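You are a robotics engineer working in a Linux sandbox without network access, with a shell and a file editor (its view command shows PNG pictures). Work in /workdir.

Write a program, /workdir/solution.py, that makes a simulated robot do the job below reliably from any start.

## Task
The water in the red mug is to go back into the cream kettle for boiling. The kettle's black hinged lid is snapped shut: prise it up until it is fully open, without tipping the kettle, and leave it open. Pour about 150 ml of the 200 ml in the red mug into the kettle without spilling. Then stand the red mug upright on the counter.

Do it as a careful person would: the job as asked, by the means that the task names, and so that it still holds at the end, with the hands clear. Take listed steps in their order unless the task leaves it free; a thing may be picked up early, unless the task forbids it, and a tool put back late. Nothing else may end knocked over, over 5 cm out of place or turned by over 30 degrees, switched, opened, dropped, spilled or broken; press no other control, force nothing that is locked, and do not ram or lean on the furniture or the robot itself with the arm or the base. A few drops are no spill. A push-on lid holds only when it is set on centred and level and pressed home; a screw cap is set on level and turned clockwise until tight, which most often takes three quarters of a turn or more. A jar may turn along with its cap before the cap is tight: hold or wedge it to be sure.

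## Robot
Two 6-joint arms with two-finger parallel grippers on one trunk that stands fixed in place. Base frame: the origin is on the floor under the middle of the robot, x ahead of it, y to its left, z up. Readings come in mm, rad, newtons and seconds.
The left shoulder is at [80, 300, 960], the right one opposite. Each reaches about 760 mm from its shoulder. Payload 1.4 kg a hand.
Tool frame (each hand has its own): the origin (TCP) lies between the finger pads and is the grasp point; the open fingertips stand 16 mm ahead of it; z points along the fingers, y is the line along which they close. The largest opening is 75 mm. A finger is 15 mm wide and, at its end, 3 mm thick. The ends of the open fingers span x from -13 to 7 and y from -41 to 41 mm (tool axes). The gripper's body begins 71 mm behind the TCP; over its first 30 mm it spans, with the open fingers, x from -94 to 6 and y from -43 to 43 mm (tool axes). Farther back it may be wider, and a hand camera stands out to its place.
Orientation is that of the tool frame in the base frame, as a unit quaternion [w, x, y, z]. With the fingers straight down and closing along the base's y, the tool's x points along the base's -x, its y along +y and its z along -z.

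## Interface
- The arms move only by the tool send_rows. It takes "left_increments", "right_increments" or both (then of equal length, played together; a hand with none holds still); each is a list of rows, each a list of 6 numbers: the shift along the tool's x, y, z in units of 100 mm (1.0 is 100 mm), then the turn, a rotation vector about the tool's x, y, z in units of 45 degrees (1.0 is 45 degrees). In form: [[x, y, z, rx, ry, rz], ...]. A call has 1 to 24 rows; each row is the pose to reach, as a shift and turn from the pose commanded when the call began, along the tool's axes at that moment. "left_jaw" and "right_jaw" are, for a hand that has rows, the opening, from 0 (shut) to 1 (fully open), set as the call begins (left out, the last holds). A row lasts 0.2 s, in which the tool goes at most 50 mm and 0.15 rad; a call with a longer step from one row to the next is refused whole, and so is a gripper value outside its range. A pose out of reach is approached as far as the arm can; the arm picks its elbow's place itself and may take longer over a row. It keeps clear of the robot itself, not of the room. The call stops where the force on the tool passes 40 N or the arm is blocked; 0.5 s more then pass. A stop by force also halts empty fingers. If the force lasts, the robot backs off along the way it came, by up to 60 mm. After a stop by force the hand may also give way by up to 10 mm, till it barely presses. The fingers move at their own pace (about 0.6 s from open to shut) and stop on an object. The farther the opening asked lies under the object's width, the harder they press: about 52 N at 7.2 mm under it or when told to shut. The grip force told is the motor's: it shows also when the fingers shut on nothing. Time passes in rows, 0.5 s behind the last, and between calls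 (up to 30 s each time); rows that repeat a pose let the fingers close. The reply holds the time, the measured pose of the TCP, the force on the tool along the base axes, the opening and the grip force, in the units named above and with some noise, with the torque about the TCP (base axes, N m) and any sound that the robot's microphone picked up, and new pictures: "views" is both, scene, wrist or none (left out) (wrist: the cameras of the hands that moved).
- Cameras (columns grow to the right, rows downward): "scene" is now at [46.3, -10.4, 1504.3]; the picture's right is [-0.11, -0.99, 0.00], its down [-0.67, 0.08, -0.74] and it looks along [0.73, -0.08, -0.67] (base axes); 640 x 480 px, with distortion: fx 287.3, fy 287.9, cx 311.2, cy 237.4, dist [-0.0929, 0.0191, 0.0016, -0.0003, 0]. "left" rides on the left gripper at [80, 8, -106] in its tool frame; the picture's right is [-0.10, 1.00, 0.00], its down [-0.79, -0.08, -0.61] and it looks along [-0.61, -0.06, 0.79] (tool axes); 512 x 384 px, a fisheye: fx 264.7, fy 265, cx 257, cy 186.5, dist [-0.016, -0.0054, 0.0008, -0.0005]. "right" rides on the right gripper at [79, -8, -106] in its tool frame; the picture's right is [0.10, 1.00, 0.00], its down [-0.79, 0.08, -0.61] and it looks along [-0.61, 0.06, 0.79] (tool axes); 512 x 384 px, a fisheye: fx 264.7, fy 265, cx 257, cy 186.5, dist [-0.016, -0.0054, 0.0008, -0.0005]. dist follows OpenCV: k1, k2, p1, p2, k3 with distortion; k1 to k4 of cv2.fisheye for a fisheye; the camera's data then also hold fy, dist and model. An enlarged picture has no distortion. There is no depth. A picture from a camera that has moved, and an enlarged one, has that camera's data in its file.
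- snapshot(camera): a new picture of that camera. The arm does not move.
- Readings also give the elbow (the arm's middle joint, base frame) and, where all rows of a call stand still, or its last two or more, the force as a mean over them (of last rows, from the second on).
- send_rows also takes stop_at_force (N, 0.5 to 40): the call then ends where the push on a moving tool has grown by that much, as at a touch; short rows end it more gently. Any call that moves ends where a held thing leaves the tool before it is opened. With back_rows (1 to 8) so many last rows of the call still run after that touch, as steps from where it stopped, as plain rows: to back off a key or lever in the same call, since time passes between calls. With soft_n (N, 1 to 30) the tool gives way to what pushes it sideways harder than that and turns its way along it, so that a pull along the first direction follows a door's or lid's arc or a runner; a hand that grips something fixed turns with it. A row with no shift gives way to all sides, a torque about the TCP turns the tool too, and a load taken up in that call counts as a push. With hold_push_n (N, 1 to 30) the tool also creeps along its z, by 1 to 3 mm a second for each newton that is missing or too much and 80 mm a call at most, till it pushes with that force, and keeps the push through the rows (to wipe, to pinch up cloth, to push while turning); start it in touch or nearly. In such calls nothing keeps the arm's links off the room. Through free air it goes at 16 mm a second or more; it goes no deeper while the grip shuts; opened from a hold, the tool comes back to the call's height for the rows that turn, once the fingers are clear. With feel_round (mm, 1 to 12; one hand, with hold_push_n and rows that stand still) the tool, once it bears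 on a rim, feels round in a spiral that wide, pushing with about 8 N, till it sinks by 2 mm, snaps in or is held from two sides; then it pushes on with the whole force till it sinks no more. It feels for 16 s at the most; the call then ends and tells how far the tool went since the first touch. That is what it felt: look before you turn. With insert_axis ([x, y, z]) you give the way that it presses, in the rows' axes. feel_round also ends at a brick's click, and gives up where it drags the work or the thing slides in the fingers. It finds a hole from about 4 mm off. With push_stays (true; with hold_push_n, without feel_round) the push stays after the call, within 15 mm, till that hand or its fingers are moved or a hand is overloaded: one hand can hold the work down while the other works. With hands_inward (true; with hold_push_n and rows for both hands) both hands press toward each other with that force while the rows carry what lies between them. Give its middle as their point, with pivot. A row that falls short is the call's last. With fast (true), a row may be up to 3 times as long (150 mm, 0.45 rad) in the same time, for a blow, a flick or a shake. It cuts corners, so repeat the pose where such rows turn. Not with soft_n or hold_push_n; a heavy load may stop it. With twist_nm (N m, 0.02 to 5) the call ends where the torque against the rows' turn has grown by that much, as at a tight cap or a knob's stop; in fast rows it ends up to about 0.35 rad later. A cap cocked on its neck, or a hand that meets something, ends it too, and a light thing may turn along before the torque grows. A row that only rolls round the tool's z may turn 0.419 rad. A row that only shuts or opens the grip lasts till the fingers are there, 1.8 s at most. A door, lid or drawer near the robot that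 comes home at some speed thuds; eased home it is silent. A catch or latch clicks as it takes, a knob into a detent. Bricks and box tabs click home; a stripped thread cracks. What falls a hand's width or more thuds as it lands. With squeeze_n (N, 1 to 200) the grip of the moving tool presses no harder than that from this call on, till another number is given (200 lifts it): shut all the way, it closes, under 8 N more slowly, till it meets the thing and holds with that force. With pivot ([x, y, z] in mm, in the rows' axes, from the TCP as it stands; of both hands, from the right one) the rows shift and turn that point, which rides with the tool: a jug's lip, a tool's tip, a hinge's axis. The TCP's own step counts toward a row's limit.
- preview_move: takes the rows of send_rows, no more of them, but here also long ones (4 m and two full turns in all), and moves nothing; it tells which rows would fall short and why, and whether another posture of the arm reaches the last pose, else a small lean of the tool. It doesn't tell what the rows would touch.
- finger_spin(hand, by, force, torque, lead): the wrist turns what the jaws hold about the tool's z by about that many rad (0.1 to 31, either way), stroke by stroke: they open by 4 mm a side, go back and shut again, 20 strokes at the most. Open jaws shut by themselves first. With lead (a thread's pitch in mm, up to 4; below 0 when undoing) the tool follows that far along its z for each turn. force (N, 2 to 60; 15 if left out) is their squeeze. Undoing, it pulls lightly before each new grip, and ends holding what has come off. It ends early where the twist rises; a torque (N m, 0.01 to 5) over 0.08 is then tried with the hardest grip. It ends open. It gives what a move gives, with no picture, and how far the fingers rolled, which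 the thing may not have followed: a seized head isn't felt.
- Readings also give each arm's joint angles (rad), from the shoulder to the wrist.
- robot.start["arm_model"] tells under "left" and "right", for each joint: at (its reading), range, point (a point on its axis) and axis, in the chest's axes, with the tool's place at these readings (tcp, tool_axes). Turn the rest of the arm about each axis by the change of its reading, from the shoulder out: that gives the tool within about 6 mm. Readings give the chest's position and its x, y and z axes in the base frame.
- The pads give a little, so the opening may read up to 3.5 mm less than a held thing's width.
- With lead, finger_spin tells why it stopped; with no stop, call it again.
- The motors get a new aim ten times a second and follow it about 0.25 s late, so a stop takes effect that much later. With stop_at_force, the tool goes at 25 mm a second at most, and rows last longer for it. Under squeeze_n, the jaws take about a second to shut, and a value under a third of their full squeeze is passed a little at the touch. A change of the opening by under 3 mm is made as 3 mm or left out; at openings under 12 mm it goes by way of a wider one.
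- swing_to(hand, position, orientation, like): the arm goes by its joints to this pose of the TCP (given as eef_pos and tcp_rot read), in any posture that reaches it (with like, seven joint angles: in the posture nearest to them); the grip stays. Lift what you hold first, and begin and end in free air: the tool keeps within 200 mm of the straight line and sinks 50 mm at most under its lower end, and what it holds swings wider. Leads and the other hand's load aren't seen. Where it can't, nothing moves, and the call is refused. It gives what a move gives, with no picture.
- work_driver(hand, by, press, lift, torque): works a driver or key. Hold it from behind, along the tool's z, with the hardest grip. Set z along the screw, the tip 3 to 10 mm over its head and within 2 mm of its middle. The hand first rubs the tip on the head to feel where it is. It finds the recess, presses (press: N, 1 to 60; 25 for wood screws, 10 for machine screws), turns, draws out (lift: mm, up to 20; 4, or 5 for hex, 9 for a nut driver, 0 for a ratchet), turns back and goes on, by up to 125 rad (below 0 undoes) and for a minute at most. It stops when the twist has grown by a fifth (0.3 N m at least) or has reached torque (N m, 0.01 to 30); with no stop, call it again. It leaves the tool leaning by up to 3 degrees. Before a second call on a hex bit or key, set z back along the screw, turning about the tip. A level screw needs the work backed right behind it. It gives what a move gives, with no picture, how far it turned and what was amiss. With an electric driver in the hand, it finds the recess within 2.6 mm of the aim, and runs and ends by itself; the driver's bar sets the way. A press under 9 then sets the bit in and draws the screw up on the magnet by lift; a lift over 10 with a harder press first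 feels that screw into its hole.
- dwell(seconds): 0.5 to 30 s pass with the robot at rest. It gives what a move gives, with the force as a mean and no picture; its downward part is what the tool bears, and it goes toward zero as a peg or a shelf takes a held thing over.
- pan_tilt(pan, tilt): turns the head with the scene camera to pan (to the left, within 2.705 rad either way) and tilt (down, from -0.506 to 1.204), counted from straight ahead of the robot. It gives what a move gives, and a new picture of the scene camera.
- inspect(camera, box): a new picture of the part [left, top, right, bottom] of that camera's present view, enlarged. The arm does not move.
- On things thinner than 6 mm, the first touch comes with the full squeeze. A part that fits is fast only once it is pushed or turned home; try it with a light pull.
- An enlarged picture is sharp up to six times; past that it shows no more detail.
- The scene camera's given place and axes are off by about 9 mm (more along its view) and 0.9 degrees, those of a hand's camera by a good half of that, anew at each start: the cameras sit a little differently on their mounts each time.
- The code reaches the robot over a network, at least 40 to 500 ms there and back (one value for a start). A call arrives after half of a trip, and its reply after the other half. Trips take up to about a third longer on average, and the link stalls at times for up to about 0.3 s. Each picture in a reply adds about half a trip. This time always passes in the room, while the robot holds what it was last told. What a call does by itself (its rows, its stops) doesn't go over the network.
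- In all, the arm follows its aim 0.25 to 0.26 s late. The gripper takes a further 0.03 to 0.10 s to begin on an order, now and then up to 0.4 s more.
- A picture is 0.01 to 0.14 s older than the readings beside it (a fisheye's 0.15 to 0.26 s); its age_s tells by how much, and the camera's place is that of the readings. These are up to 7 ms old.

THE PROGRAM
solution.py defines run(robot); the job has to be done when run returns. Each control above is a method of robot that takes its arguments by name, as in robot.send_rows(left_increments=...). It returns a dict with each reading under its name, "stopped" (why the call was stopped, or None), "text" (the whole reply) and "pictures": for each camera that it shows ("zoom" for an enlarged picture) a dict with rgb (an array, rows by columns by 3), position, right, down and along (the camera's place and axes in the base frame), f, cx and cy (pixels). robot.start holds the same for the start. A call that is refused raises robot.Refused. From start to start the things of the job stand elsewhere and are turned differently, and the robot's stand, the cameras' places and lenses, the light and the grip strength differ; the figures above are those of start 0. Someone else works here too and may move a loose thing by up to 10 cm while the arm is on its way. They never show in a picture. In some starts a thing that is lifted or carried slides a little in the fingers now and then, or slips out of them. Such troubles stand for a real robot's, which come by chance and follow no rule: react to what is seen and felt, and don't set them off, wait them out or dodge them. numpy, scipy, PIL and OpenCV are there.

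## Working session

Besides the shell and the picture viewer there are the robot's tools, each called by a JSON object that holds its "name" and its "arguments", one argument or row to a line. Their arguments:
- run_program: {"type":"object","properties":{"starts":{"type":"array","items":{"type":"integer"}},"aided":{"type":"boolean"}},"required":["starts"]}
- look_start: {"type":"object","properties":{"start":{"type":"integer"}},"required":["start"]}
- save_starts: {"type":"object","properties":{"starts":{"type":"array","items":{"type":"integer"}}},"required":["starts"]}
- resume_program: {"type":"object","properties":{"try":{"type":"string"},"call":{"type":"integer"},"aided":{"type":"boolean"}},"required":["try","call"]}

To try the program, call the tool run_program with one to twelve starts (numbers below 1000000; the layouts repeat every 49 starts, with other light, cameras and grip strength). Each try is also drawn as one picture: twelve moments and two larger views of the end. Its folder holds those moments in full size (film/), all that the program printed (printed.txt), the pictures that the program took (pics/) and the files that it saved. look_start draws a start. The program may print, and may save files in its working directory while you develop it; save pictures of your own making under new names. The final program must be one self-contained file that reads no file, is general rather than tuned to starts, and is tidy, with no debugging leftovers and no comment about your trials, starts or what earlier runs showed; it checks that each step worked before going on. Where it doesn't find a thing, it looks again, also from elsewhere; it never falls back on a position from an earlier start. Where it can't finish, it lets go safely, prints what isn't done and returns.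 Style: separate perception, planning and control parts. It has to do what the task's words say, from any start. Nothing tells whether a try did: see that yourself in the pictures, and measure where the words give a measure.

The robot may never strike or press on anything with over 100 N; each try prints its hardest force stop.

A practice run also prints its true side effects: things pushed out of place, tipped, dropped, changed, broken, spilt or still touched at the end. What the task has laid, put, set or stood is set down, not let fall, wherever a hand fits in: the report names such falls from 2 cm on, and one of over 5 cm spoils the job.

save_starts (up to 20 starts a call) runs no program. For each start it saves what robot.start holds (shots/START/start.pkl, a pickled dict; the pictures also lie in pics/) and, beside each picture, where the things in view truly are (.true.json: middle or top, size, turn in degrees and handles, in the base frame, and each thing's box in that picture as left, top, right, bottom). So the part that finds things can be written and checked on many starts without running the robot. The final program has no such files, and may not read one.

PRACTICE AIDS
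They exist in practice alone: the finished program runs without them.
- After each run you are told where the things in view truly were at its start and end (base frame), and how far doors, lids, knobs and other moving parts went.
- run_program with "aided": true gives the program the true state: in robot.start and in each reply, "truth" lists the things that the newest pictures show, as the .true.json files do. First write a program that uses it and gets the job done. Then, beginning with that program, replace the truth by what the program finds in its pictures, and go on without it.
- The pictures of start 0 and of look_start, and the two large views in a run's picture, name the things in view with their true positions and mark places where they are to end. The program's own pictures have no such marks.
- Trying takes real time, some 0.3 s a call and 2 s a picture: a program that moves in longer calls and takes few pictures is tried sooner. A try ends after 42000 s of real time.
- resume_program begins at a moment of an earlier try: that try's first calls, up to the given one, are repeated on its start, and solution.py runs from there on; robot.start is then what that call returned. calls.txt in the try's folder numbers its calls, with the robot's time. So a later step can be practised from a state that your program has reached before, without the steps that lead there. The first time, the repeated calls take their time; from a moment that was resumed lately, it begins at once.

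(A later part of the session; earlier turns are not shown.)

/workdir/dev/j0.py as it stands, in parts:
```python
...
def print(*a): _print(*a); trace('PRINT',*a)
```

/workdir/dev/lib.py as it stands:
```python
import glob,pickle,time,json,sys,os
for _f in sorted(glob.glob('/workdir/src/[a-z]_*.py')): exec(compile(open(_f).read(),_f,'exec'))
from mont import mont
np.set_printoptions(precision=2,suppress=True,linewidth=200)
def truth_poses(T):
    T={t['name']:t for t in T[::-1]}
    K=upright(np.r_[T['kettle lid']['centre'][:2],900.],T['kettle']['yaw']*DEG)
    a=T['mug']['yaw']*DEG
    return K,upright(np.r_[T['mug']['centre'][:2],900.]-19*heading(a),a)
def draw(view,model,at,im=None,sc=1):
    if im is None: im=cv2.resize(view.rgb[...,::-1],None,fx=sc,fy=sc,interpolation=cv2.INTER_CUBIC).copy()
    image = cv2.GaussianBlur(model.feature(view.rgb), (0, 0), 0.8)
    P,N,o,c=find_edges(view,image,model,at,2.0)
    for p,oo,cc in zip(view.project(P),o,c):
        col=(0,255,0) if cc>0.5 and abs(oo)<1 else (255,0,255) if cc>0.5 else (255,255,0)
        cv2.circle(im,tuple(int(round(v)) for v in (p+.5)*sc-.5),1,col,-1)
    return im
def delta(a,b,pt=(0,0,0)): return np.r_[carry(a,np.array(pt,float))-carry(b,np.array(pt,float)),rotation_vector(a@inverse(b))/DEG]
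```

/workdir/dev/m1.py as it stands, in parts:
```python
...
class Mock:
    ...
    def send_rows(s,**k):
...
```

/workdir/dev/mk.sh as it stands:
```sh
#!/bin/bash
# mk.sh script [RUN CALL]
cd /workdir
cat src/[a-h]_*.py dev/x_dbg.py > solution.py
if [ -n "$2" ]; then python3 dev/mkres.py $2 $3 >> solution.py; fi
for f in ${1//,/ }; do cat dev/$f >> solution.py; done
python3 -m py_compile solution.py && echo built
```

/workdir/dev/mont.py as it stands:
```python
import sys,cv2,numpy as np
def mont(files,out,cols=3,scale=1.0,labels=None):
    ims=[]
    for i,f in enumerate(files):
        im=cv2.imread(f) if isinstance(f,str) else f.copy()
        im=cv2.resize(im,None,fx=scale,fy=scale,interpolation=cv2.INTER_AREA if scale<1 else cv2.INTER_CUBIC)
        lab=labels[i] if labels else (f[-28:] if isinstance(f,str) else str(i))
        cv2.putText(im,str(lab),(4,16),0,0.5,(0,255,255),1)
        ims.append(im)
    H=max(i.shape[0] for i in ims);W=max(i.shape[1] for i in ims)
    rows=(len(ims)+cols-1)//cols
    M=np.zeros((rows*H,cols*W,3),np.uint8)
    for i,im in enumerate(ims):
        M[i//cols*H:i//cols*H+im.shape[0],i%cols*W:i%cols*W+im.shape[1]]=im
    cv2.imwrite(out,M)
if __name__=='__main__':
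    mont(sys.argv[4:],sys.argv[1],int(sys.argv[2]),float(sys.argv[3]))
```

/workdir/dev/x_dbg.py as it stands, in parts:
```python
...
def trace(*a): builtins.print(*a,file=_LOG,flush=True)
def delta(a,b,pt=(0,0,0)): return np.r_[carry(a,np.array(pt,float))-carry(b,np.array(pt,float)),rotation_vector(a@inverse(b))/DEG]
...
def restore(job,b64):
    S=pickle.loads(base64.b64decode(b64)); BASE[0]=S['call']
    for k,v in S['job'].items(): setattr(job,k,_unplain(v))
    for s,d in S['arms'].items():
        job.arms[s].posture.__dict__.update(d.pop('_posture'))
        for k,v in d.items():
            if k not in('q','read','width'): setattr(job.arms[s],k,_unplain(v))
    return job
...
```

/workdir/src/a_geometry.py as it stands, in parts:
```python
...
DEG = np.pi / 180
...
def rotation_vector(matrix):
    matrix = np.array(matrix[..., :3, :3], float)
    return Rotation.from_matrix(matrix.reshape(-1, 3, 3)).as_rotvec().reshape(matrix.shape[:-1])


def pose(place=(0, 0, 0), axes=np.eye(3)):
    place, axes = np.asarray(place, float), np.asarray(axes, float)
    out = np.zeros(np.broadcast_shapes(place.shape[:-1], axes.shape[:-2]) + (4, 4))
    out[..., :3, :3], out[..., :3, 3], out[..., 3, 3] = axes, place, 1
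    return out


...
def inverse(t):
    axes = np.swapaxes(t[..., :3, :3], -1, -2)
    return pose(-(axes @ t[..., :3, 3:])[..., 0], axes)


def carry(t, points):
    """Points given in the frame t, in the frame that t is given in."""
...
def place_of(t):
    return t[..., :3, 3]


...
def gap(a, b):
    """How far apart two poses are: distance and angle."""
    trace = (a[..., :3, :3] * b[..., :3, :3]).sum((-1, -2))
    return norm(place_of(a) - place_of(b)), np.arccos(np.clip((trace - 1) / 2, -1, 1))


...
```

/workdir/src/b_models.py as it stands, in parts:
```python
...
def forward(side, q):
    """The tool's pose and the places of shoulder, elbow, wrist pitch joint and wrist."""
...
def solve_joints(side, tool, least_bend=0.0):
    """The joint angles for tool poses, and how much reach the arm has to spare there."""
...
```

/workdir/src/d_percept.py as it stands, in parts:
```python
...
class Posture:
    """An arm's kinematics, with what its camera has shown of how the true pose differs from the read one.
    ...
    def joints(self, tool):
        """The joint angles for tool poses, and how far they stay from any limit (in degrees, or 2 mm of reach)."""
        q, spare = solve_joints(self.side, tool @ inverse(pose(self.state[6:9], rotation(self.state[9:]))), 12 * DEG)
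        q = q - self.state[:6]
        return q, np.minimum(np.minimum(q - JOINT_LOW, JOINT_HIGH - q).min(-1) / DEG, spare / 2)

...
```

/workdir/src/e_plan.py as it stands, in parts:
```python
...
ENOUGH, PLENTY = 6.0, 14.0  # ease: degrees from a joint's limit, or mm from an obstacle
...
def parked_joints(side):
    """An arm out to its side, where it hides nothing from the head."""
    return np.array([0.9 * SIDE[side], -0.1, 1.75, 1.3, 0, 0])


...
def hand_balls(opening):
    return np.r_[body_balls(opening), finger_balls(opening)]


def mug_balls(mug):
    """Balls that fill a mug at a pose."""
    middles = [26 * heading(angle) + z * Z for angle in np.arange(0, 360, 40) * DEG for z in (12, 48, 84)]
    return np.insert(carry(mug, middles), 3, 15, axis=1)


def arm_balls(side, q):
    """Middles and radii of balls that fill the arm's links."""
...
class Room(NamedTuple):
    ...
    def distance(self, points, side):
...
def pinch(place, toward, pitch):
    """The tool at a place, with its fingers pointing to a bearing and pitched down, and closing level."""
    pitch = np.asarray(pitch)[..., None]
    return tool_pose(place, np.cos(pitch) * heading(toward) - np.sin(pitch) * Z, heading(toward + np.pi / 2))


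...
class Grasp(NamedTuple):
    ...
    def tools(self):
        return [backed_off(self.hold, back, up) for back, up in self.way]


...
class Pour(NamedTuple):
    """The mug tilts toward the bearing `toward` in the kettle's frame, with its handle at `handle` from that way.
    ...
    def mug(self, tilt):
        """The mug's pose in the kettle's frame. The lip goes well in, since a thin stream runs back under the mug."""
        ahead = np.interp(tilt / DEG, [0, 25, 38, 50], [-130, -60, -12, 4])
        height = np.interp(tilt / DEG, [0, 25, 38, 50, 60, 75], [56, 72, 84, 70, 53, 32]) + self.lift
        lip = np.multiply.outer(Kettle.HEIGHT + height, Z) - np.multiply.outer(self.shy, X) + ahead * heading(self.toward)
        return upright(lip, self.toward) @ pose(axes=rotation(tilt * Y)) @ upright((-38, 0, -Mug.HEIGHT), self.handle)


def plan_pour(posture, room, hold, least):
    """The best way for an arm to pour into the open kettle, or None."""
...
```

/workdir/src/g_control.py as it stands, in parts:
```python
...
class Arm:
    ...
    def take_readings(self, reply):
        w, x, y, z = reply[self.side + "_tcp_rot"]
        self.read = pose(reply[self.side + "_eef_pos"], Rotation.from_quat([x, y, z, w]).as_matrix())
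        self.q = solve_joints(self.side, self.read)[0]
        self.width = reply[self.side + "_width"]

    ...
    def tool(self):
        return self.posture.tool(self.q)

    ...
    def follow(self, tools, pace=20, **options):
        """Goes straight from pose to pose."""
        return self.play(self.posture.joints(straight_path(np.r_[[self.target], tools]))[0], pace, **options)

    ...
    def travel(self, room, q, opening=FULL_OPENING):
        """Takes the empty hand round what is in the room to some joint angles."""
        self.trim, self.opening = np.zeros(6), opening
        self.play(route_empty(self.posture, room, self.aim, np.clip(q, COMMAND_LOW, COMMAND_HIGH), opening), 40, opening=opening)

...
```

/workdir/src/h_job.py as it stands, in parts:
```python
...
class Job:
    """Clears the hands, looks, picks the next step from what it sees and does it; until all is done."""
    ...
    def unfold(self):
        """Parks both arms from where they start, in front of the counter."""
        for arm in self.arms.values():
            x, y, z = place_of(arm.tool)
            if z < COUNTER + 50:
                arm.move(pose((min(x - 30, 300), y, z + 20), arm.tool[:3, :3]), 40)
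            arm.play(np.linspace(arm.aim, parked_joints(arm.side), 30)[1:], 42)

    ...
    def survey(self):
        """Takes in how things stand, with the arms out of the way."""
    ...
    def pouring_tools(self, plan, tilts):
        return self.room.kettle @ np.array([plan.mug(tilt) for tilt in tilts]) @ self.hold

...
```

```bash
cd /workdir; cat > dev/y1.py <<'EOF'
from lib import *
np.set_printoptions(precision=1)
for f in sorted(glob.glob('runs/0[12][0-9]_*/log.pkl')):
    try: L=pickle.load(open(f,'rb'))
    except Exception as e: continue
    if not isinstance(L,dict) or 'sent' not in L: continue
    S=[e for e in L['sent'] if 'cmd' in e]
    if not S: continue
    g=np.array([gap(forward(e['side'],e['cmd'])[0],forward(e['side'],e['q'])[0]) for e in S])
    if g[:,0].max()>45:
        print(f[5:-8],np.abs([e['cmd']-e['q'] for e in S]).max(0)/DEG)
        if f[5:8] in('020',): 
            for i in np.argsort(-g[:,0])[:4]: print('    ',i,g[i,0].round(),(g[i,1]/DEG).round(1),(S[i]['cmd']-S[i]['q'])/DEG)
EOF
dev/r y1; dev/r w3 runs/025_start47 410 421 | cut -c1-230; python3 - <<'EOF'
import json
print(open('/workdir/runs/025_start47/calls.txt').read().split('\n')[0])
EOF
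ls runs/025_start47 runs/025_start47/film; ls runs/025_start47/pics | sed -n 20,50p | tr '\n' ' '
```

```text
020_start12 [1.  3.9 3.  9.6 2.7 2.6]
     84 86.0 14.7 [0.1 3.9 3.  7.7 2.7 0.4]
     83 70.0 11.4 [0.3 3.1 2.8 5.5 2.2 0.5]
     139 67.0 13.1 [ 1.  -2.5 -1.  -9.1 -1.7 -2.3]
     141 66.0 12.7 [ 1.  -2.3 -1.  -9.1 -1.5 -2.3]
020_start17 [0.9 2.9 2.5 8.9 3.  1.4]
     67 67.0 12.8 [ 0.3 -2.8 -0.9 -8.9 -0.6 -1.3]
     66 67.0 12.7 [ 0.2 -2.8 -1.  -8.7 -0.2 -1.2]
     65 66.0 12.4 [ 0.2 -2.6 -1.4 -8.2 -0.  -0.9]
     64 66.0 12.1 [ 0.3 -2.7 -1.5 -7.7 -0.2 -0.5]
020_start36 [2.  7.9 4.9 9.5 6.6 1.9]
     160 100.0 17.8 [ 1.8  7.9  2.5  8.8 -0.7 -1.8]
     159 96.0 17.7 [ 1.8  7.1  2.4  9.5 -0.6 -1.8]
     158 89.0 16.1 [ 1.8  6.7  2.2  8.7 -0.9 -1.8]
     157 80.0 14.1 [ 1.8  6.2  2.   7.5 -1.3 -1.9]
021_start17 [0.3 2.3 1.6 6.9 0.8 1.1]
025_start36 [0.5 2.6 2.9 8.1 3.  1.4]
025_start47 [ 2.4  4.2  9.  16.3  5.1 11.7]
410 r tool [ 545.8  -26.4 1149.3] pitch 17.3 read [ 557.5  -22.8 1136.4] q-aim [-0.1 -0.4 -0.4] cmd-q [ 0.2 -1.2 -3.1 -7.4 -0.8 -0.5] W 4.9 F [-2.2 -1.5 -7. ] M [-7 25  8]
411 r tool [ 544.6  -25.2 1154.6] pitch 16.4 read [ 561.8  -21.6 1154.5] q-aim [-0.4  1.3  4.5] cmd-q [-0.2 -0.8 -3.3 -6.4 -0.2 -1. ] W 4.9 F [ -8.7  -5.3 -11.4] M [ 0 15 -5]
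412 r tool [ 545.4  -26.1 1154.3] pitch 16.7 read [ 562.5  -22.4 1154.1] q-aim [0.3 0.5 4.1] cmd-q [-0.1 -0.7 -3.2 -6.1 -0.6 -0.7] W 4.9 F [-3.8 -1.2 -6.9] M [-7 16 -5]
413 r tool [ 545.7  -27.1 1150.5] pitch 17.4 read [ 562.9  -23.4 1150.1] q-aim [ 0.7 -0.5  0.1] cmd-q [-0.1 -0.9 -3.2 -6.2 -0.8 -0.6] W 4.9 F [-4.  -3.  -6.7] M [-5 20  2]
414 r tool [ 519.9   10.7 1174.3] pitch 15.5 read [ 537.    16.4 1174.2] q-aim [-1.3 -1.4  0.2] cmd-q [ 0.1 -0.5 -3.4 -6.2 -1.1 -1. ] W 4.9 F [ 2.5  2.4 -1.5] M [-7 36  2]
415 r tool [ 519.6   11.2 1173.9] pitch 15.5 read [ 536.7   16.9 1173.8] q-aim [-1.6 -0.9 -0.2] cmd-q [ 0.  -0.5 -3.5 -6.1 -1.  -1. ] W 4.9 F [-1.1 -1.1 -5.7] M [-7 27  1]
416 r tool [ 520.5   12.8 1165.8] pitch 16.6 read [ 534.5   10.3 1160.9] q-aim [ 0.1  2.1 -8.7] cmd-q [-0.3 -2.2 -2.8 -6.8 -1.4 -0.5] W 4.9 F [ 4.9  4.5 -0.6] M [-19  33   1]
417 r tool [ 520.6   11.1 1169.6] pitch 16.3 read [ 534.6    8.6 1164.8] q-aim [ 0.2  0.4 -4.8] cmd-q [-0.3 -2.4 -3.4 -7.  -1.4 -0.7] W 4.9 F [ 6.1  5.  -1.7] M [-6 23 11]
418 r tool [ 520.6    9.4 1175.5] pitch 15.5 read [ 534.6    6.9 1170.8] q-aim [ 0.2 -1.3  1.2] cmd-q [-0.2 -2.3 -3.2 -7.1 -1.1 -0.4] W 4.9 F [ 4.4  6.  -2.3] M [-19  33   5]
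419 r tool [ 508.8   28.  1157.9] pitch 6.2 read [ 525.5   26.  1155.4] q-aim [ 0.2 -2.2  2.1] cmd-q [ 0.2 -0.4 -1.6 -5.3 -1.  -1.3] W 3.5 F [ 0.6 -0.2 -1.5] M [-5 26  3]
420 r tool [ 518.8   12.9 1173.2] pitch 15.0 read [ 533.1   10.4 1168.7] q-aim [ 1.  -2.1 -0.1] cmd-q [ 0.  -1.7 -2.6 -4.5 -0.7 -0.3] W 3.5 F [-1.8 -1.4 -6.6] M [-4 10 -1]
421 r tool [ 574.3  -79.3 1118.8] pitch 19.2 read [ 585.3  -80.1 1113.7] q-aim [-0.3 -1.6  3.8] cmd-q [-0.  -0.5 -1.6 -5.5  0.1  0.3] W 3.5 F [5.1 1.7 0.6] M [-18  25   6]
1 1.0 s send_rows
runs/025_start47:
calls.txt
film
film.png
log.pkl
pics
printed.txt
solution.py
trace.txt

runs/025_start47/film:
00_0s.png
01_52s.png
02_88s.png
03_142s.png
04_193s.png
05_277s.png
06_350s.png
07_482s.png
08_549s.png
09_623s.png
10_710s.png
11_769s.png
033_scene.png 034_zoom.json 034_zoom.png 035_zoom.json 035_zoom.png 038_zoom.json 038_zoom.png 039_left.json 039_left.png 044_left.json 044_left.png 047_left.json 047_left.png 061_left.json 061_left.png 068_scene.json 068_scene.png 069_zoom.json 069_zoom.png 070_zoom.json 070_zoom.png 073_zoom.json 073_zoom.png 074_left.json 074_left.png 080_left.json 080_left.png 084_left.json 084_left.png 089_left.json 089_left.png 
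```

```bash
cd /workdir; cat > dev/y2.py <<'EOF'
from lib import *
np.set_printoptions(precision=1)
L=pickle.load(open('runs/025_start47/log.pkl','rb'))
def un(v):
    if isinstance(v,tuple) and len(v)==3 and isinstance(v[0],str):
        if v[0]=='__po__': p=Posture(v[1]); p.__dict__.update(v[2]); return p
        if v[0]=='__nt__': return globals()[v[1]](*[un(x) for x in v[2]])
    return v
def st(c):
    s=L['snaps'][c]; a=s['arms']['left']; P=Posture('left'); P.__dict__.update(a['_posture']); return s,a,P,un(s['job']['room']),s['job']['hold']
print(sorted(k for k in L['snaps'] if 78<k<95))
s,a,P,room,hold=st(84)
plan=plan_pour(P,room,hold,ENOUGH); print(np.array(plan)/[DEG,DEG,1,1])
for c in (90,91):
    s,a,P,room,hold=st(c)
    for name,q in (('q',a['q']),('38',P.joints(room.kettle@plan.mug(38*DEG)@hold)[0])):
        t=P.tool(q); hb=hand_balls(14); mb=mug_balls(inverse(hold)); m,r=arm_balls('left',q)
        print(c,name,q/DEG,'hand',(room.distance(carry(t,hb[:,:3]),'left')-hb[:,3]).min().round(),'mug',(room.distance(carry(t,mb[:,:3]),'left')-mb[:,3]).min().round(),'arm',(room.distance(m,'left')-r).round())
EOF
dev/r y2; python3 - <<'EOF'
import cv2,numpy as np
a=[cv2.imread(f'/workdir/runs/025_start47/pics/{n}.png') for n in ('086_left','089_left','093_scene')]
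import os; print([f for f in sorted(os.listdir('/workdir/runs/025_start47/pics')) if '08'<=f[:2]<='09' and f.endswith('png')])
EOF
```

```text
[79, 80, 81, 82, 84, 86, 87, 88, 89, 90, 91, 92]
[10. 90. 10. 12.]
90 q [-36.    8.   73.9  33.5   8.6 -39.4] hand 75.0 mug 30.0 arm [172. 182. 208. 227. 146. 141. 148. 162. 183. 164. 158.]
90 38 [-25.2   4.   76.4  32.   -6.5 -45.6] hand 68.0 mug 25.0 arm [150. 162. 211. 229. 160. 160. 171. 188. 209. 173. 170.]
91 q [-25.5   5.   76.7  36.4  -6.1 -45. ] hand 58.0 mug -2.0 arm [141. 148. 203. 217. 159. 160. 172. 189. 212. 172. 169.]
91 38 [-25.2   4.   76.4  32.   -6.5 -45.6] hand 68.0 mug 25.0 arm [150. 162. 211. 229. 160. 160. 171. 188. 209. 173. 170.]
['080_left.png', '084_left.png', '089_left.png', '098_left.png'][ WARN:0@0.007] global loadsave.cpp:275 findDecoder imread_('/workdir/runs/025_start47/pics/086_left.png'): can't open/read file: check file path/integrity
[ WARN:0@0.013] global loadsave.cpp:275 findDecoder imread_('/workdir/runs/025_start47/pics/093_scene.png'): can't open/read file: check file path/integrity
```

```bash
cd /workdir; cat dev/mkres.py dev/k1.py; cat > dev/k2.py <<'EOF'


@guarded
def run(robot):
    J=restore(Job(robot),STATE); arm=J.arms['left']
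    plan=Pour(10*DEG,90*DEG,10.0,12.0)
    f=robot._r.send_rows
    def sr(**k):
        t0=LAST['clock']; r=f(**k); rows=np.array(k['left_increments'])
        trace('rows',len(rows),'dt',round(r['clock']-t0,2),np.round(rows[-1]*[100,100,100,45,45,45],1)); 
        if r['stopped']: trace(r['text'])
        return r
    robot._r.send_rows=sr
    try:
        for a,b in ((25,38),(38,25),(25,38),(38,25),(25,38)):
            arm.follow(J.pouring_tools(plan,np.linspace(a,b,5)[1:]*DEG),15)
            trace(a,b,(arm.command-arm.q)/DEG,delta(forward('left',arm.command)[0],arm.read))
    except Trouble as t:
        trace(t)
        r=robot.preview_move(left_increments=[[0,0,0,0,0,0]]); trace(r)
        r=robot.preview_move(left_increments=[[0,0,9,0,0,0]]); trace(r)
EOF
dev/mk.sh k2.py 025_start47 90
```

```text
import pickle,sys,base64
D=pickle.load(open('/workdir/runs/'+sys.argv[1]+'/log.pkl','rb')); n=int(sys.argv[2])
S=dict(D['snaps'][n],call=n)
print("\nSTATE=%r\n"%base64.b64encode(pickle.dumps(S)).decode())


def shot(job,arm,tag,pic=None):
    pic=pic or arm.robot.snapshot(camera=arm.side)['pictures'][arm.side]
    _keep(tag,View(pic))
@guarded
def run(robot):
    job=restore(Job(robot),STATE); arm=job.arms['left']; plan=Pour(10*DEG,90*DEG,15.)
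    K=job.room.kettle
    def tilts(ts,**k):
        aims=arm.posture.joints(K@np.array([plan.mug(t*DEG) for t in ts])@job.hold)[0]
        job.water=min(job.water,volume_at(ts[-1]*DEG)); arm.load=job.load()
        r=arm.send(aims,**k); trace(_now(),ts[-1],'est',tilt_of(arm.tool@inverse(job.hold))/DEG,'lag',delta(arm.tool,arm.target),_truth()); return r
    r=tilts([42,47,53,59,64,68,71,73,74],views='wrist'); shot(job,arm,'a',r['pictures']['left'])
    for i in range(5): shot(job,arm,'b')
    tilts([74]*8); shot(job,arm,'c')
    tilts([70,63,56,49,42,38]); shot(job,arm,'d')
built
```

{"name": "resume_program", "arguments": {
  "try": "025_start47",
  "call": 90,
  "aided": true
}}

```text
start 47: the program ran to its end; ended at 168 s after 3 calls; force stops 0; side effects: mug red tipped; mug red is still touched; picture: runs/026_start47/film.png
truly, at the start (base frame, mm): kettle lid middle [604.0, 123.0, 1099.0], turned to -0.0 degrees (shut 0.0, open 82.0); mug middle [461.0, -81.0, 947.0], turned -177.0 degrees; kettle middle [605.0, 151.0, 998.0], turned 90.0 degrees; tea counter top [560.0, 50.0, 900.0], turned -90.0 degrees; sponge middle [500.0, 580.0, 916.0]; parts carton middle [548.0, -294.0, 533.0], turned -93.0 degrees; left tea cupboard door middle [395.0, 445.0, 477.0], turned to 0.0 degrees (shut 0.0, open 100.0)
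truly, at the end (base frame, mm): mug middle [504.0, 41.0, 1154.0], turned 169.0 degrees; kettle middle [565.0, 140.0, 998.0], turned 63.0 degrees; tea counter top [560.0, 50.0, 900.0], turned -90.0 degrees
truly, parts that move: kettle lid turns from 0 (shut) to 82 (open) degrees: -0 at the start, -0 to 82 on the way, 81.8 at the end; left tea cupboard door turns from 0 (shut) to 100 (open) degrees: 0 at the start, 0 to 0 on the way, 0 at the end
```

```bash
cd /workdir; cut -c1-900 runs/026_start47/trace.txt
```

```text
rows 6 dt 2.3 [-46.4  21.  -26.    7.2   0.9  -8.8]
clock: 167.9
left_eef_pos: [463.3, 53.3, 1179.1]
left_tcp_rot: [0.393, -0.118, 0.849, -0.334]
left_force: [-2.0, 0.7, -2.1]
left_moment: [0.07, 0.1, 0.0]
left_width: 12.5
left_grasp_force: 57.9
left_joint angles: [0.445, 0.087, 0.0, 1.339, 0.635, 1.463, 0.785]
left_elbow: [99.2, 280.9, 1223.2]
right_eef_pos: [211.7, -493.4, 1022.6]
right_tcp_rot: [0.092, 0.435, 0.895, -0.042]
right_force: [-0.8, 0.5, 0.6]
right_moment: [0.01, -0.06, 0.02]
right_width: 74.9
right_grasp_force: 0.0
right_joint angles: [-0.909, -0.106, 0.0, 1.74, 1.306, 1.566, -0.003]
right_elbow: [55.1, -294.1, 1222.8]
left joints allow a turn about the tool's z of: [2.793, -1.222]
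chest position: [-0.0, 0.0, 960.0]
chest axes: [[1.0, 0.0, 0.0], [0.0, 1.0, 0.0], [0.0, 0.0, 1.0]]
head pan, tilt: [0.0, 0.848]
stops so far: 1
stopped in row 6 (left hand): the arm was blocked; the commanded pose is now the measured one
   TEXT 167.9 ['stopped in row 6 (left hand): the arm was blocked; the commanded pose is now the measured one']
the left arm was stopped: stopped in row 6 (left hand): the arm was blocked; the commanded pose is now the measured one
{'stopped': None, 'text': 'every row is in reach', 'every row is in reach': '', 'truth': [{'name': 'kettle lid', 'centre': [574.0, 160.0, 1156.0], 'handles': [[584.0, 178.0, 1176.0]], 'moves': 'turns', 'axis': [-0.89, 0.45, 0.0], 'pivot': [579.0, 167.0, 1099.0], 'now': 81.8, 'shut_open': [0.0, 82.0]}, {'name': 'mug', 'centre': [504.0, 41.0, 1154.0], 'size': [116.0, 78.0, 95.0], 'yaw': 169.0, 'tilt': 38, 'foot_top_z': [1088.0, 1220.0], 'handles': [[453.0, 56.0, 1164.0]]}, {'name': 'kettle', 'centre': [565.0, 140.0, 998.0], 'size': [219.0, 156.0, 196.0], 'yaw': 63.0, 'tilt': 0, 'foot_top_z': [900.0, 1096.0], 'handles': [[607.0, 224.0, 1013.0]]}, {'name': 'tea counter', 'top': [560.0, 50.0, 900.0], 'size': [1200.0, 300.0], 'yaw': -90.0}, {'name': 'mug', 'centre': [835.0, 100.0, 947.0], 'size': [116.0, 78.0, 95.0], 'yaw': 136.0, 'tilt': 0, 'foot_top_z': [900.0, 995.0], 'handles': [[797.0, 13
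{'stopped': None, 'text': 'left hand would fall short: row 1 (row 1: the arm is stretched; short by 707.0 mm and 0.0 rad; no clear posture reaches the last pose from here)', 'left hand would fall short': 'row 1 (row 1: the arm is stretched; short by 707.0 mm and 0.0 rad; no clear posture reaches the last pose from here)', 'truth': [{'name': 'kettle lid', 'centre': [574.0, 160.0, 1156.0], 'handles': [[584.0, 178.0, 1176.0]], 'moves': 'turns', 'axis': [-0.89, 0.45, 0.0], 'pivot': [579.0, 167.0, 1099.0], 'now': 81.8, 'shut_open': [0.0, 82.0]}, {'name': 'mug', 'centre': [504.0, 41.0, 1154.0], 'size': [116.0, 78.0, 95.0], 'yaw': 169.0, 'tilt': 38, 'foot_top_z': [1088.0, 1220.0], 'handles': [[453.0, 56.0, 1164.0]]}, {'name': 'kettle', 'centre': [565.0, 140.0, 998.0], 'size': [219.0, 156.0, 196.0], 'yaw': 63.0, 'tilt': 0, 'foot_top_z': [900.0, 1096.0], 'handles': [[607.0, 224.0, 1013.0]]}, {'na
real 93 calls 3 in calls 93
```

```bash
cd /workdir; cat > dev/k3.py <<'EOF'


def quat(T): x,y,z,w=Rotation.from_matrix(T[:3,:3]).as_quat(); return [w,x,y,z]
def resync(arm,q):
    T=forward(arm.side,q)[0]
    r=arm.robot.swing_to(hand=arm.side,position=place_of(T).tolist(),orientation=quat(T),like=LAST[arm.side+'_joint angles'])
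    arm.take_readings(r); arm.command=arm.aim=q; arm.trim=np.zeros(6)
    trace('resync',r['clock'],r['stopped'],(q-arm.q)/DEG)
def raw(arm,tools,**k):
    C=forward(arm.side,arm.command)[0]; steps=inverse(C)@tools
    rows=np.c_[place_of(steps)/100,rotation_vector(steps)/(45*DEG)]
    t0=LAST['clock']; r=arm.robot.send_rows(**{arm.side+'_increments':rows.tolist()},**k); arm.take_readings(r)
    arm.command=arm.aim=solve_joints(arm.side,tools[-1])[0]
    trace('rows',len(rows),'dt',round(r['clock']-t0-0.2*len(rows),2),'gap',delta(tools[-1],arm.read),'j',(arm.command-arm.q)/DEG,'F',r[arm.side+'_force'],(r['stopped'] or '')[:60])
    return r['stopped']
@guarded
def run(robot):
    J=Job(robot); J.unfold(); J.survey(); arm=J.arms['left']
    a=np.array([-36.1,7.,71.3,27.1,9.2,-40.2])*DEG; b=np.array([-25.1,2.5,74,25,-7.5,-46.3])*DEG
    arm.travel(J.room,a,0)
    raw(arm,forward('left',a+np.outer([.1,.3,.5,.7,.9,1],b-a))[0])
    arm.travel(J.room,parked_joints('left'))
    arm=J.arms['right']
    T=pinch((470,-300,960),0.,45*DEG); q=solve_joints('right',T)[0]
    arm.travel(J.room,q,0); resync(arm,q)
    for mode in ('down','side','sidefast'):
        d=0
        for d in range(50,200,10):
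            P=pose(-d*Z)@T
            if d==50: s=raw(arm,np.array([pose(-x*Z)@T for x in (15,30,40,50)]))
            else: s=raw(arm,np.array([pose(5*Z)@P,P]))
            if s: break
            if mode!='down' and d>=70:
                w=(1 if mode=='side' else 3)*np.array([5,15,25,35,45,50.])
                if raw(arm,np.array([pose(x*Y)@P for x in w])): break
                if raw(arm,np.array([pose((w[-1]-x)*Y)@P for x in w])): break
        trace('END',mode,d)
        arm.command=arm.q; raw(arm,np.array([pose(x*Z)@arm.read for x in (20,40,60,80)]))
        resync(arm,q)
EOF
dev/mk.sh k3.py
```

```text
built
```

{"name": "run_program", "arguments": {
  "starts": [47],
  "aided": true
}}

```text
start 47: the program ran to its end; ended at 136 s after 85 calls; force stops 3, the hardest at 44 N; side effects: none; picture: runs/027_start47/film.png
truly, at the start (base frame, mm): kettle lid middle [604.0, 123.0, 1099.0], turned to -0.0 degrees (shut 0.0, open 82.0); mug middle [461.0, -81.0, 947.0], turned -177.0 degrees; kettle middle [605.0, 151.0, 998.0], turned 90.0 degrees; tea counter top [560.0, 50.0, 900.0], turned -90.0 degrees; sponge middle [500.0, 580.0, 916.0]; parts carton middle [548.0, -294.0, 533.0], turned -93.0 degrees; left tea cupboard door middle [395.0, 445.0, 477.0], turned to 0.0 degrees (shut 0.0, open 100.0)
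truly, at the end (base frame, mm): kettle lid middle [604.0, 123.0, 1099.0], turned to -0.0 degrees (shut 0.0, open 82.0); mug middle [461.0, -81.0, 947.0], turned -177.0 degrees; kettle middle [605.0, 151.0, 998.0], turned 90.0 degrees; tea counter top [560.0, 50.0, 900.0], turned -90.0 degrees; sponge middle [500.0, 580.0, 916.0]; mug middle [835.0, -220.0, 947.0], turned 38.0 degrees; coffee jug middle [751.0, -600.0, 1006.0], turned 180.0 degrees; coffee machine switch middle [695.0, -658.0, 923.0], turned to -7.0 degrees (shut -7.0, open 7.0)
truly, parts that move: kettle lid turns from 0 (shut) to 82 (open) degrees: -0 at the start, -0 to -0 on the way, -0 at the end; left tea cupboard door turns from 0 (shut) to 100 (open) degrees: 0 at the start, 0 to 0 on the way, 0 at the end; coffee machine switch turns from -7 (shut) to 7 (open) degrees: -7 at the start, -7 to -7 on the way, -7 at the end
```

```bash
cd /workdir; cut -c1-200 runs/027_start47/trace.txt | grep -v "standing\|look" | head -90
```

```text
rows 6 dt 0.7 gap [-2.   3.   4.  -1.1 -0.3 -0.3] j [ 0.6 -0.8  0.8 -0.8 -1.  -0.6] F [4.1, -2.2, 3.4] 
resync 26.9 None [ 0.  -0.1  0.1 -0.3  0.2 -0. ]
rows 4 dt 0.7 gap [-1.5  0.5 -4.1  0.2  0.3  0.2] j [-0.   0.2  0.6 -0.6  0.3 -0. ] F [-1.6, -0.7, 3.0] 
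rows 2 dt 0.7 gap [-2.8  0.8 -8.2  0.3  0.8  0.2] j [-0.   0.7  0.8 -0.7  0.4 -0. ] F [-0.1, -0.7, 3.5] 
rows 2 dt 0.6 gap [ -6.3   0.4 -17.1   0.2   2.    0.2] j [-0.1  1.6  1.4 -0.9  0.3 -0.1] F [-2.7, -0.9, 8.1] 
rows 2 dt 0.7 gap [-10.    0.7 -26.4   0.2   3.7   0.2] j [-0.   2.6  1.5 -0.5  0.3 -0. ] F [-5.2, -1.1, 10.6] 
rows 2 dt 0.7 gap [-14.7   0.8 -35.6   0.2   5.3   0.2] j [0.  3.5 1.7 0.  0.2 0. ] F [-7.4, 0.7, 12.9] 
rows 2 dt 0.7 gap [-20.4   0.4 -44.8   0.2   7.3   0.2] j [-0.1  4.4  1.8  1.1  0.3 -0. ] F [-13.5, -0.8, 19.3] 
rows 2 dt 0.7 gap [-26.9   0.8 -53.4   0.1   9.4   0.1] j [ 0.1  5.   1.8  2.6  0.1 -0. ] F [-10.9, 1.3, 16.5] 
rows 2 dt 0.7 gap [-33.6   0.6 -60.9   0.2  11.3   0.2] j [-0.   5.3  2.   4.   0.3 -0. ] F [-14.0, -1.0, 18.7] 
   TEXT 37.4 ['stopped in row 2 (right hand): the force on the tool passed its limit at 40 N (the readings are from after the stop); the commanded pose is now the measured one']
rows 2 dt 1.0 gap [-42.9  -0.1 -74.5   0.1  14.5   0. ] j [-0.1  6.1  2.1  6.3  0.2  0. ] F [-0.1, -0.2, 0.5] stopped in row 2 (right hand): the force on the tool passed 
END down 130
rows 4 dt 0.7 gap [ 0.   1.4 12.3  0.  -2.1  0.2] j [ 0.2 -1.7  0.4 -0.8  0.   0. ] F [-0.3, 0.5, -2.9] 
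resync 39.8 None [-0.  -0.7 -0.5  0.5  0.  -0. ]
rows 4 dt 0.7 gap [ 0.2  0.  -5.   0.   0.3 -0. ] j [ 0.   0.7  0.3 -0.7 -0.   0. ] F [1.6, 0.3, 1.8] 
rows 2 dt 0.7 gap [-1.8  0.5 -8.  -0.   0.6  0.1] j [ 0.1  0.8  0.8 -0.9 -0.  -0. ] F [-0.6, 0.7, 4.7] 
rows 2 dt 0.7 gap [ -5.1   0.2 -17.5   0.    2.1  -0. ] j [ 0.   1.9  1.  -0.8 -0.   0. ] F [-2.3, -0.1, 7.0] 
rows 6 dt 0.6 gap [ -7.6  20.3 -17.6   3.4   3.3   3.3] j [1.1 1.9 0.2 0.9 4.2 1.3] F [-5.0, -4.2, 5.8] 
rows 6 dt 0.7 gap [ -9.8 -15.9 -16.7  -2.6   3.1  -2.2] j [-1.   1.1  1.   1.  -2.6 -1.1] F [-0.3, 3.4, 5.7] 
rows 2 dt 0.7 gap [-11.2 -14.2 -26.2  -2.3   3.9  -1.9] j [-0.9  2.4  1.5  0.1 -2.3 -1. ] F [-4.8, 2.6, 10.7] 
rows 6 dt 0.7 gap [-12.6  24.9 -26.9   4.    5.    4.1] j [1.4 2.7 0.6 1.4 5.2 1.6] F [-6.1, -5.4, 9.4] 
rows 6 dt 0.6 gap [-14.2 -17.1 -25.9  -2.7   4.8  -2.4] j [-1.1  2.1  1.2  1.6 -2.7 -1.1] F [-3.8, 3.2, 7.8] 
rows 2 dt 0.7 gap [-16.1 -15.1 -35.4  -2.4   5.8  -2.1] j [-1.   3.3  1.5  1.  -2.3 -1. ] F [-7.2, 2.1, 12.6] 
rows 6 dt 0.7 gap [-17.6  25.5 -35.8   3.8   6.8   4.3] j [1.6 3.5 0.7 2.3 5.2 1.7] F [-10.4, -7.2, 11.0] 
rows 6 dt 0.7 gap [-19.3 -16.9 -35.2  -2.4   6.5  -2.2] j [-1.2  2.9  1.5  2.2 -2.3 -1.1] F [-5.4, 4.0, 10.2] 
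rows 2 dt 0.6 gap [-21.9 -14.7 -44.3  -2.5   7.7  -2.3] j [-0.8  4.   1.7  2.  -2.7 -0.9] F [-10.0, 2.0, 14.9] 
rows 6 dt 0.7 gap [-23.4  25.3 -44.6   3.8   8.8   4.4] j [1.5 4.1 0.8 3.6 5.4 1.9] F [-11.5, -6.4, 13.3] 
rows 6 dt 0.7 gap [-26.2 -17.4 -44.1  -2.8   8.7  -2.4] j [-1.1  3.4  1.6  3.8 -2.8 -1.2] F [-6.7, 3.4, 12.8] 
rows 2 dt 0.7 gap [-29.1 -14.9 -53.2  -2.5  10.1  -2.3] j [-0.8  4.5  1.7  3.9 -2.7 -0.9] F [-10.5, 2.1, 16.1] 
rows 6 dt 0.6 gap [-31.6  24.2 -53.7   3.4  11.    4.5] j [1.5 4.4 1.2 5.1 5.4 1.8] F [-12.1, -5.7, 14.7] 
rows 6 dt 0.7 gap [-33.1 -18.1 -53.   -2.6  10.8  -2.3] j [-1.3  3.8  1.8  5.3 -2.4 -1.3] F [-7.2, 2.8, 13.9] 
rows 2 dt 0.7 gap [-36.3 -15.7 -61.9  -2.5  12.3  -2.3] j [-1.   4.9  1.8  5.6 -2.6 -1.1] F [-9.8, 2.8, 16.5] 
rows 6 dt 0.7 gap [-38.1  24.7 -62.9   3.3  13.4   4.9] j [1.5 4.9 1.1 7.1 5.8 2. ] F [-14.8, -6.5, 15.1] 
rows 6 dt 0.6 gap [-40.1 -17.3 -61.9  -2.7  12.9  -2.5] j [-1.1  4.2  2.   6.7 -2.7 -1.1] F [-8.0, 3.3, 15.5] 
rows 2 dt 0.7 gap [-42.6 -15.5 -70.7  -2.6  14.3  -2.3] j [-0.9  5.4  1.9  7.1 -2.7 -1.1] F [-15.7, 1.7, 19.7] 
rows 6 dt 0.7 gap [-45.2  24.  -71.5   3.1  15.5   5. ] j [1.5 5.2 1.3 8.7 6.  2. ] F [-12.6, -5.2, 16.6] 
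rows 6 dt 0.7 gap [-47.2 -17.6 -70.9  -2.6  15.3  -2.4] j [-1.2  4.6  2.1  8.7 -2.5 -1.2] F [-8.9, 3.3, 15.4] 
rows 2 dt 0.6 gap [-48.  -16.8 -76.5  -2.7  15.6  -2.5] j [-1.   5.6  2.2  7.8 -2.7 -1.1] F [-12.4, 1.5, 21.2] 
rows 6 dt 0.7 gap [-48.5  23.9 -76.7   5.   15.9   0.8] j [2.1 5.7 1.6 8.6 3.3 6.4] F [-15.5, -11.5, 19.3] 
rows 6 dt 0.7 gap [-49.1 -17.7 -77.3  -4.2  16.    1.5] j [-1.8  5.5  2.1  8.4  0.2 -5.1] F [-11.6, 7.3, 20.5] 
rows 2 dt 0.7 gap [-49.2 -17.4 -85.6  -4.7  15.8   1.4] j [-1.5  7.2  2.7  6.  -0.4 -5.3] F [-16.5, 5.8, 29.1] 
rows 6 dt 0.6 gap [-48.6  24.3 -86.1   5.2  16.1   0.8] j [2.1 7.5 1.9 6.9 3.4 6.6] F [-20.7, -10.9, 26.9] 
rows 6 dt 0.7 gap [-49.1 -17.6 -85.3  -4.3  16.2   1.6] j [-1.8  7.1  2.3  6.9  0.3 -5.2] F [-19.7, 5.9, 28.7] 
   TEXT 86.9 ['stopped in row 2 (right hand): the force on the tool passed its limit at 44 N (the readings are from after the stop); the commanded pose is now the measured one']
rows 2 dt 0.7 gap [ -50.3  -18.6 -102.7   -5.3   17.3    1.8] j [-1.6 10.   2.6  4.8 -0.3 -6.1] F [-3.2, -0.1, 4.1] stopped in row 2 (right hand): the force on the tool passed 
END side 160
rows 4 dt 0.7 gap [ 0.9  0.5 15.3  0.4 -1.7 -0.1] j [-0.  -1.6 -0.6  0.4  0.1  0.4] F [-2.3, 0.4, -4.6] 
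resync 89.5 None [-0.2 -0.4 -0.7  0.5 -0.1 -0.4]
rows 4 dt 0.6 gap [ 0.2 -2.1 -4.1 -0.3  0.  -0.1] j [-0.2  0.5  0.5 -0.9 -0.2 -0.3] F [0.4, -0.3, 1.8] 
rows 2 dt 0.7 gap [-2.2 -2.  -8.2 -0.3  0.6  0. ] j [-0.2  0.7  0.9 -1.   0.  -0.4] F [-1.0, -0.1, 2.6] 
rows 2 dt 0.7 gap [ -5.   -1.7 -17.2  -0.3   2.    0. ] j [-0.2  1.8  1.1 -0.9 -0.  -0.3] F [-2.6, 1.9, 8.4] 
rows 6 dt 0.7 gap [-10.4  24.8 -19.    3.5   3.9   4.2] j [ 1.4  2.1 -0.1  0.6  5.3  1.4] F [-4.0, -6.0, 4.2] 
rows 6 dt 0.6 gap [-14.5 -19.6 -16.9  -3.3   3.6  -2.8] j [-1.2  0.4  1.6  1.7 -3.4 -1.2] F [3.3, 4.2, 2.9] 
rows 2 dt 0.7 gap [-15.  -17.8 -26.   -3.    4.3  -2.7] j [-1.   1.7  1.9  0.8 -3.2 -1. ] F [-2.3, 3.0, 9.0] 
rows 6 dt 0.7 gap [-19.6  35.4 -28.2   5.    6.1   6.2] j [2.2 2.3 0.5 1.5 7.8 2.3] F [-3.3, -7.5, 6.3] 
rows 6 dt 0.7 gap [-23.  -26.3 -25.3  -4.4   6.3  -4. ] j [-1.5  0.5  1.6  4.3 -4.7 -1.6] F [2.0, 5.0, 4.7] 
rows 2 dt 0.6 gap [-23.2 -26.4 -34.7  -4.4   6.9  -4.1] j [-1.5  2.   2.   3.1 -4.8 -1.5] F [-2.7, 4.6, 10.1] 
rows 6 dt 0.7 gap [-27.2  37.8 -36.9   5.1   8.6   7.5] j [2.3 2.6 0.5 3.6 9.4 2.4] F [-3.6, -9.1, 6.8] 
rows 6 dt 0.7 gap [-29.6 -35.8 -34.3  -5.6   8.3  -5.2] j [-2.3  0.9  1.9  5.7 -5.7 -2.2] F [0.9, 6.9, 5.0] 
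rows 2 dt 0.7 gap [-29.8 -35.5 -43.8  -5.7   9.1  -5.2] j [-2.2  2.4  2.1  4.9 -5.9 -2.2] F [-1.3, 6.2, 9.3] 
rows 6 dt 0.6 gap [-33.9  48.5 -46.4   6.5  10.5   9.6] j [ 3.1  3.   1.   4.2 11.7  3. ] F [-4.1, -10.5, 9.4] 
rows 6 dt 0.7 gap [-35.3 -38.4 -43.6  -6.   10.1  -5.7] j [-2.4  1.4  2.4  6.5 -6.2 -2.3] F [3.1, 7.0, 5.8] 
rows 2 dt 0.7 gap [-35.5 -38.3 -52.7  -6.   10.8  -5.7] j [-2.4  2.9  2.5  5.6 -6.2 -2.3] F [-5.0, 6.0, 11.8] 
rows 6 dt 0.7 gap [-39.1  50.5 -55.3   6.1  12.4  10.5] j [ 3.3  3.8  0.9  5.6 12.4  3.1] F [-4.1, -11.7, 10.7] 
rows 6 dt 0.6 gap [-41.1 -43.3 -52.4  -6.7  12.2  -6.6] j [-2.6  1.9  2.5  8.1 -7.1 -2.5] F [1.8, 6.6, 6.4] 
rows 2 dt 0.7 gap [-41.3 -42.4 -61.6  -6.6  12.9  -6.5] j [-2.6  3.5  2.5  7.3 -7.  -2.5] F [-5.1, 6.6, 12.5] 
rows 6 dt 0.7 gap [-45.1  61.5 -64.6   8.3  13.7  11.5] j [ 4.1  4.2  1.6  5.8 14.2  5.1] F [-7.4, -15.8, 13.2] 
rows 6 dt 0.7 gap [-46.  -50.7 -61.1  -8.1  14.   -7.6] j [-3.   2.3  2.7  9.5 -8.3 -3.3] F [-0.3, 9.4, 8.0] 
rows 2 dt 0.6 gap [-46.3 -49.9 -70.7  -8.   14.5  -7.5] j [-3.   4.   2.9  8.  -8.2 -3.2] F [-4.4, 8.0, 14.6] 
rows 6 dt 0.7 gap [-46.6  73.1 -74.3  12.8  13.8   9.1] j [ 5.   5.5  1.5  5.6 14.4 11.1] F [-9.4, -20.3, 16.3] 
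rows 6 dt 0.7 gap [-46.6 -51.9 -70.6  -8.6  14.7  -6.2] j [-3.4  3.9  2.7  8.6 -7.2 -4.8] F [-5.2, 10.7, 12.9] 
rows 2 dt 0.7 gap [-46.8 -51.  -80.   -9.2  15.   -6.4] j [-3.   5.6  3.   7.  -8.  -4.9] F [-8.6, 9.6, 20.0] 
rows 6 dt 0.6 gap [-47.3  75.  -79.3  15.7  13.9   6.4] j [ 5.   6.2  1.2  5.9 14.2 15.3] F [-13.4, -22.4, 19.4] 
rows 6 dt 0.7 gap [-49.  -55.5 -79.8 -12.   15.3  -2. ] j [ -4.    5.1   2.9   8.2  -5.3 -10.3] F [-10.5, 13.3, 18.7] 
rows 2 dt 0.7 gap [-48.3 -55.1 -85.1 -12.9  14.8  -2.2] j [ -3.5   6.4   3.2   6.3  -6.5 -10.7] F [-12.3, 12.3, 24.9] 
   TEXT 133.1 ['stopped in row 4 (right hand): the force on the tool passed its limit at 44 N (the readings are from after the stop); the commanded pose is now the measured one']
rows 6 dt 0.2 gap [-49.5  87.3 -93.   -7.   16.8  -2. ] j [ 17.6  12.7  -6.3  13.6 -16.7  10.3] F [-5.8, -0.2, 5.6] stopped in row 4 (right hand): the force on the tool passed 
END sidefast 150
rows 4 dt 0.6 gap [-0.9  1.2 15.6  0.2 -1.7  0. ] j [ 0.2 -2.  -0.2  0.5 -0.2  0.1] F [-0.7, -0.2, -2.4] 
resync 135.5 None [-0.1 -0.6 -0.5  0.5  0.3 -0.2]
real 175 calls 85 in calls 172
```

```bash
cd /workdir; python3 - <<'EOF'
s=open('dev/k3.py').read()
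i=s.index('@guarded')
open('dev/k3h.py','w').write(s[:i])
open('dev/k3.py','w').write('''
@guarded
def run(robot):
    J=Job(robot); J.unfold(); J.survey()
    arm=J.arms['right']
    T=pinch((470,-300,960),0.,45*DEG); q=solve_joints('right',T)[0]
    arm.travel(J.room,q,0); resync(arm,q)
    for mode in ('still','slow'):
        for d in range(50,130,10):
            P=pose(-d*Z)@T
            if d==50: s=raw(arm,np.array([pose(-x*Z)@T for x in (15,30,40,50)]))
            else: s=raw(arm,np.array([pose(5*Z)@P,P]))
            if s: break
            if d>=70:
                if mode=='still' and raw(arm,np.array([P]*16)): break
                if mode=='slow' and raw(arm,np.array([pose(x*Y)@P for x in (3,6,9,12,15,18,21,24,21,18,15,12,9,6,3,0)])): break
        trace('END',mode,d)
        arm.command=arm.q; raw(arm,np.array([pose(x*Z)@arm.read for x in (20,40,60,80)]))
        resync(arm,q)
''')
open('dev/k2.py','w').write('''
@guarded
def run(robot):
    J=restore(Job(robot),STATE); arm=J.arms['left']
    C=forward('left',arm.command)[0]
    raw(arm,np.array([C]*12))
''')
EOF
dev/mk.sh k3h.py,k2.py 025_start47 90
```

```text
built
```

{"name": "resume_program", "arguments": {
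  "try": "025_start47",
  "call": 90,
  "aided": true
}}

```text
start 47: the program ran to its end; ended at 169 s after 1 calls; force stops 0; side effects: mug red is still touched; picture: runs/028_start47/film.png
truly, at the start (base frame, mm): kettle lid middle [604.0, 123.0, 1099.0], turned to -0.0 degrees (shut 0.0, open 82.0); mug middle [461.0, -81.0, 947.0], turned -177.0 degrees; kettle middle [605.0, 151.0, 998.0], turned 90.0 degrees; tea counter top [560.0, 50.0, 900.0], turned -90.0 degrees; sponge middle [500.0, 580.0, 916.0]; parts carton middle [548.0, -294.0, 533.0], turned -93.0 degrees; left tea cupboard door middle [395.0, 445.0, 477.0], turned to 0.0 degrees (shut 0.0, open 100.0)
truly, at the end (base frame, mm): kettle lid middle [574.0, 160.0, 1156.0], turned to 82.0 degrees (shut 0.0, open 82.0); mug middle [501.0, -4.0, 1155.0], turned 169.0 degrees; kettle middle [565.0, 140.0, 998.0], turned 63.0 degrees; tea counter top [560.0, 50.0, 900.0], turned -90.0 degrees; mug middle [835.0, 100.0, 947.0], turned 136.0 degrees
truly, parts that move: kettle lid turns from 0 (shut) to 82 (open) degrees: -0 at the start, -0 to 82 on the way, 82 at the end; left tea cupboard door turns from 0 (shut) to 100 (open) degrees: 0 at the start, 0 to 0 on the way, 0 at the end
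```

```bash
cd /workdir; cut -c1-220 runs/028_start47/trace.txt; dev/mk.sh k3h.py,k3.py
```

```text
rows 12 dt 0.6 gap [ 8.4 -5.  53.1 -6.4 -7.7  1. ] j [-0.1 -0.9 -2.9 -6.1  0.9 -1. ] F [-4.0, 2.7, -8.8] 
real 19 calls 1 in calls 19
built
```

{"name": "run_program", "arguments": {
  "starts": [47],
  "aided": true
}}

```text
start 47: the program ran to its end; ended at 85 s after 41 calls; force stops 0; side effects: none; picture: runs/029_start47/film.png
truly, at the start (base frame, mm): kettle lid middle [604.0, 123.0, 1099.0], turned to -0.0 degrees (shut 0.0, open 82.0); mug middle [461.0, -81.0, 947.0], turned -177.0 degrees; kettle middle [605.0, 151.0, 998.0], turned 90.0 degrees; tea counter top [560.0, 50.0, 900.0], turned -90.0 degrees; sponge middle [500.0, 580.0, 916.0]; parts carton middle [548.0, -294.0, 533.0], turned -93.0 degrees; left tea cupboard door middle [395.0, 445.0, 477.0], turned to 0.0 degrees (shut 0.0, open 100.0)
truly, at the end (base frame, mm): kettle lid middle [604.0, 123.0, 1099.0], turned to -0.0 degrees (shut 0.0, open 82.0); mug middle [461.0, -81.0, 947.0], turned -177.0 degrees; kettle middle [605.0, 151.0, 998.0], turned 90.0 degrees; tea counter top [560.0, 50.0, 900.0], turned -90.0 degrees; sponge middle [500.0, 580.0, 916.0]; mug middle [835.0, -220.0, 947.0], turned 38.0 degrees; coffee jug middle [751.0, -600.0, 1006.0], turned 180.0 degrees; coffee machine switch middle [695.0, -658.0, 923.0], turned to -7.0 degrees (shut -7.0, open 7.0)
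truly, parts that move: kettle lid turns from 0 (shut) to 82 (open) degrees: -0 at the start, -0 to -0 on the way, -0 at the end; left tea cupboard door turns from 0 (shut) to 100 (open) degrees: 0 at the start, 0 to 0 on the way, 0 at the end; coffee machine switch turns from -7 (shut) to 7 (open) degrees: -7 at the start, -7 to -7 on the way, -7 at the end
```

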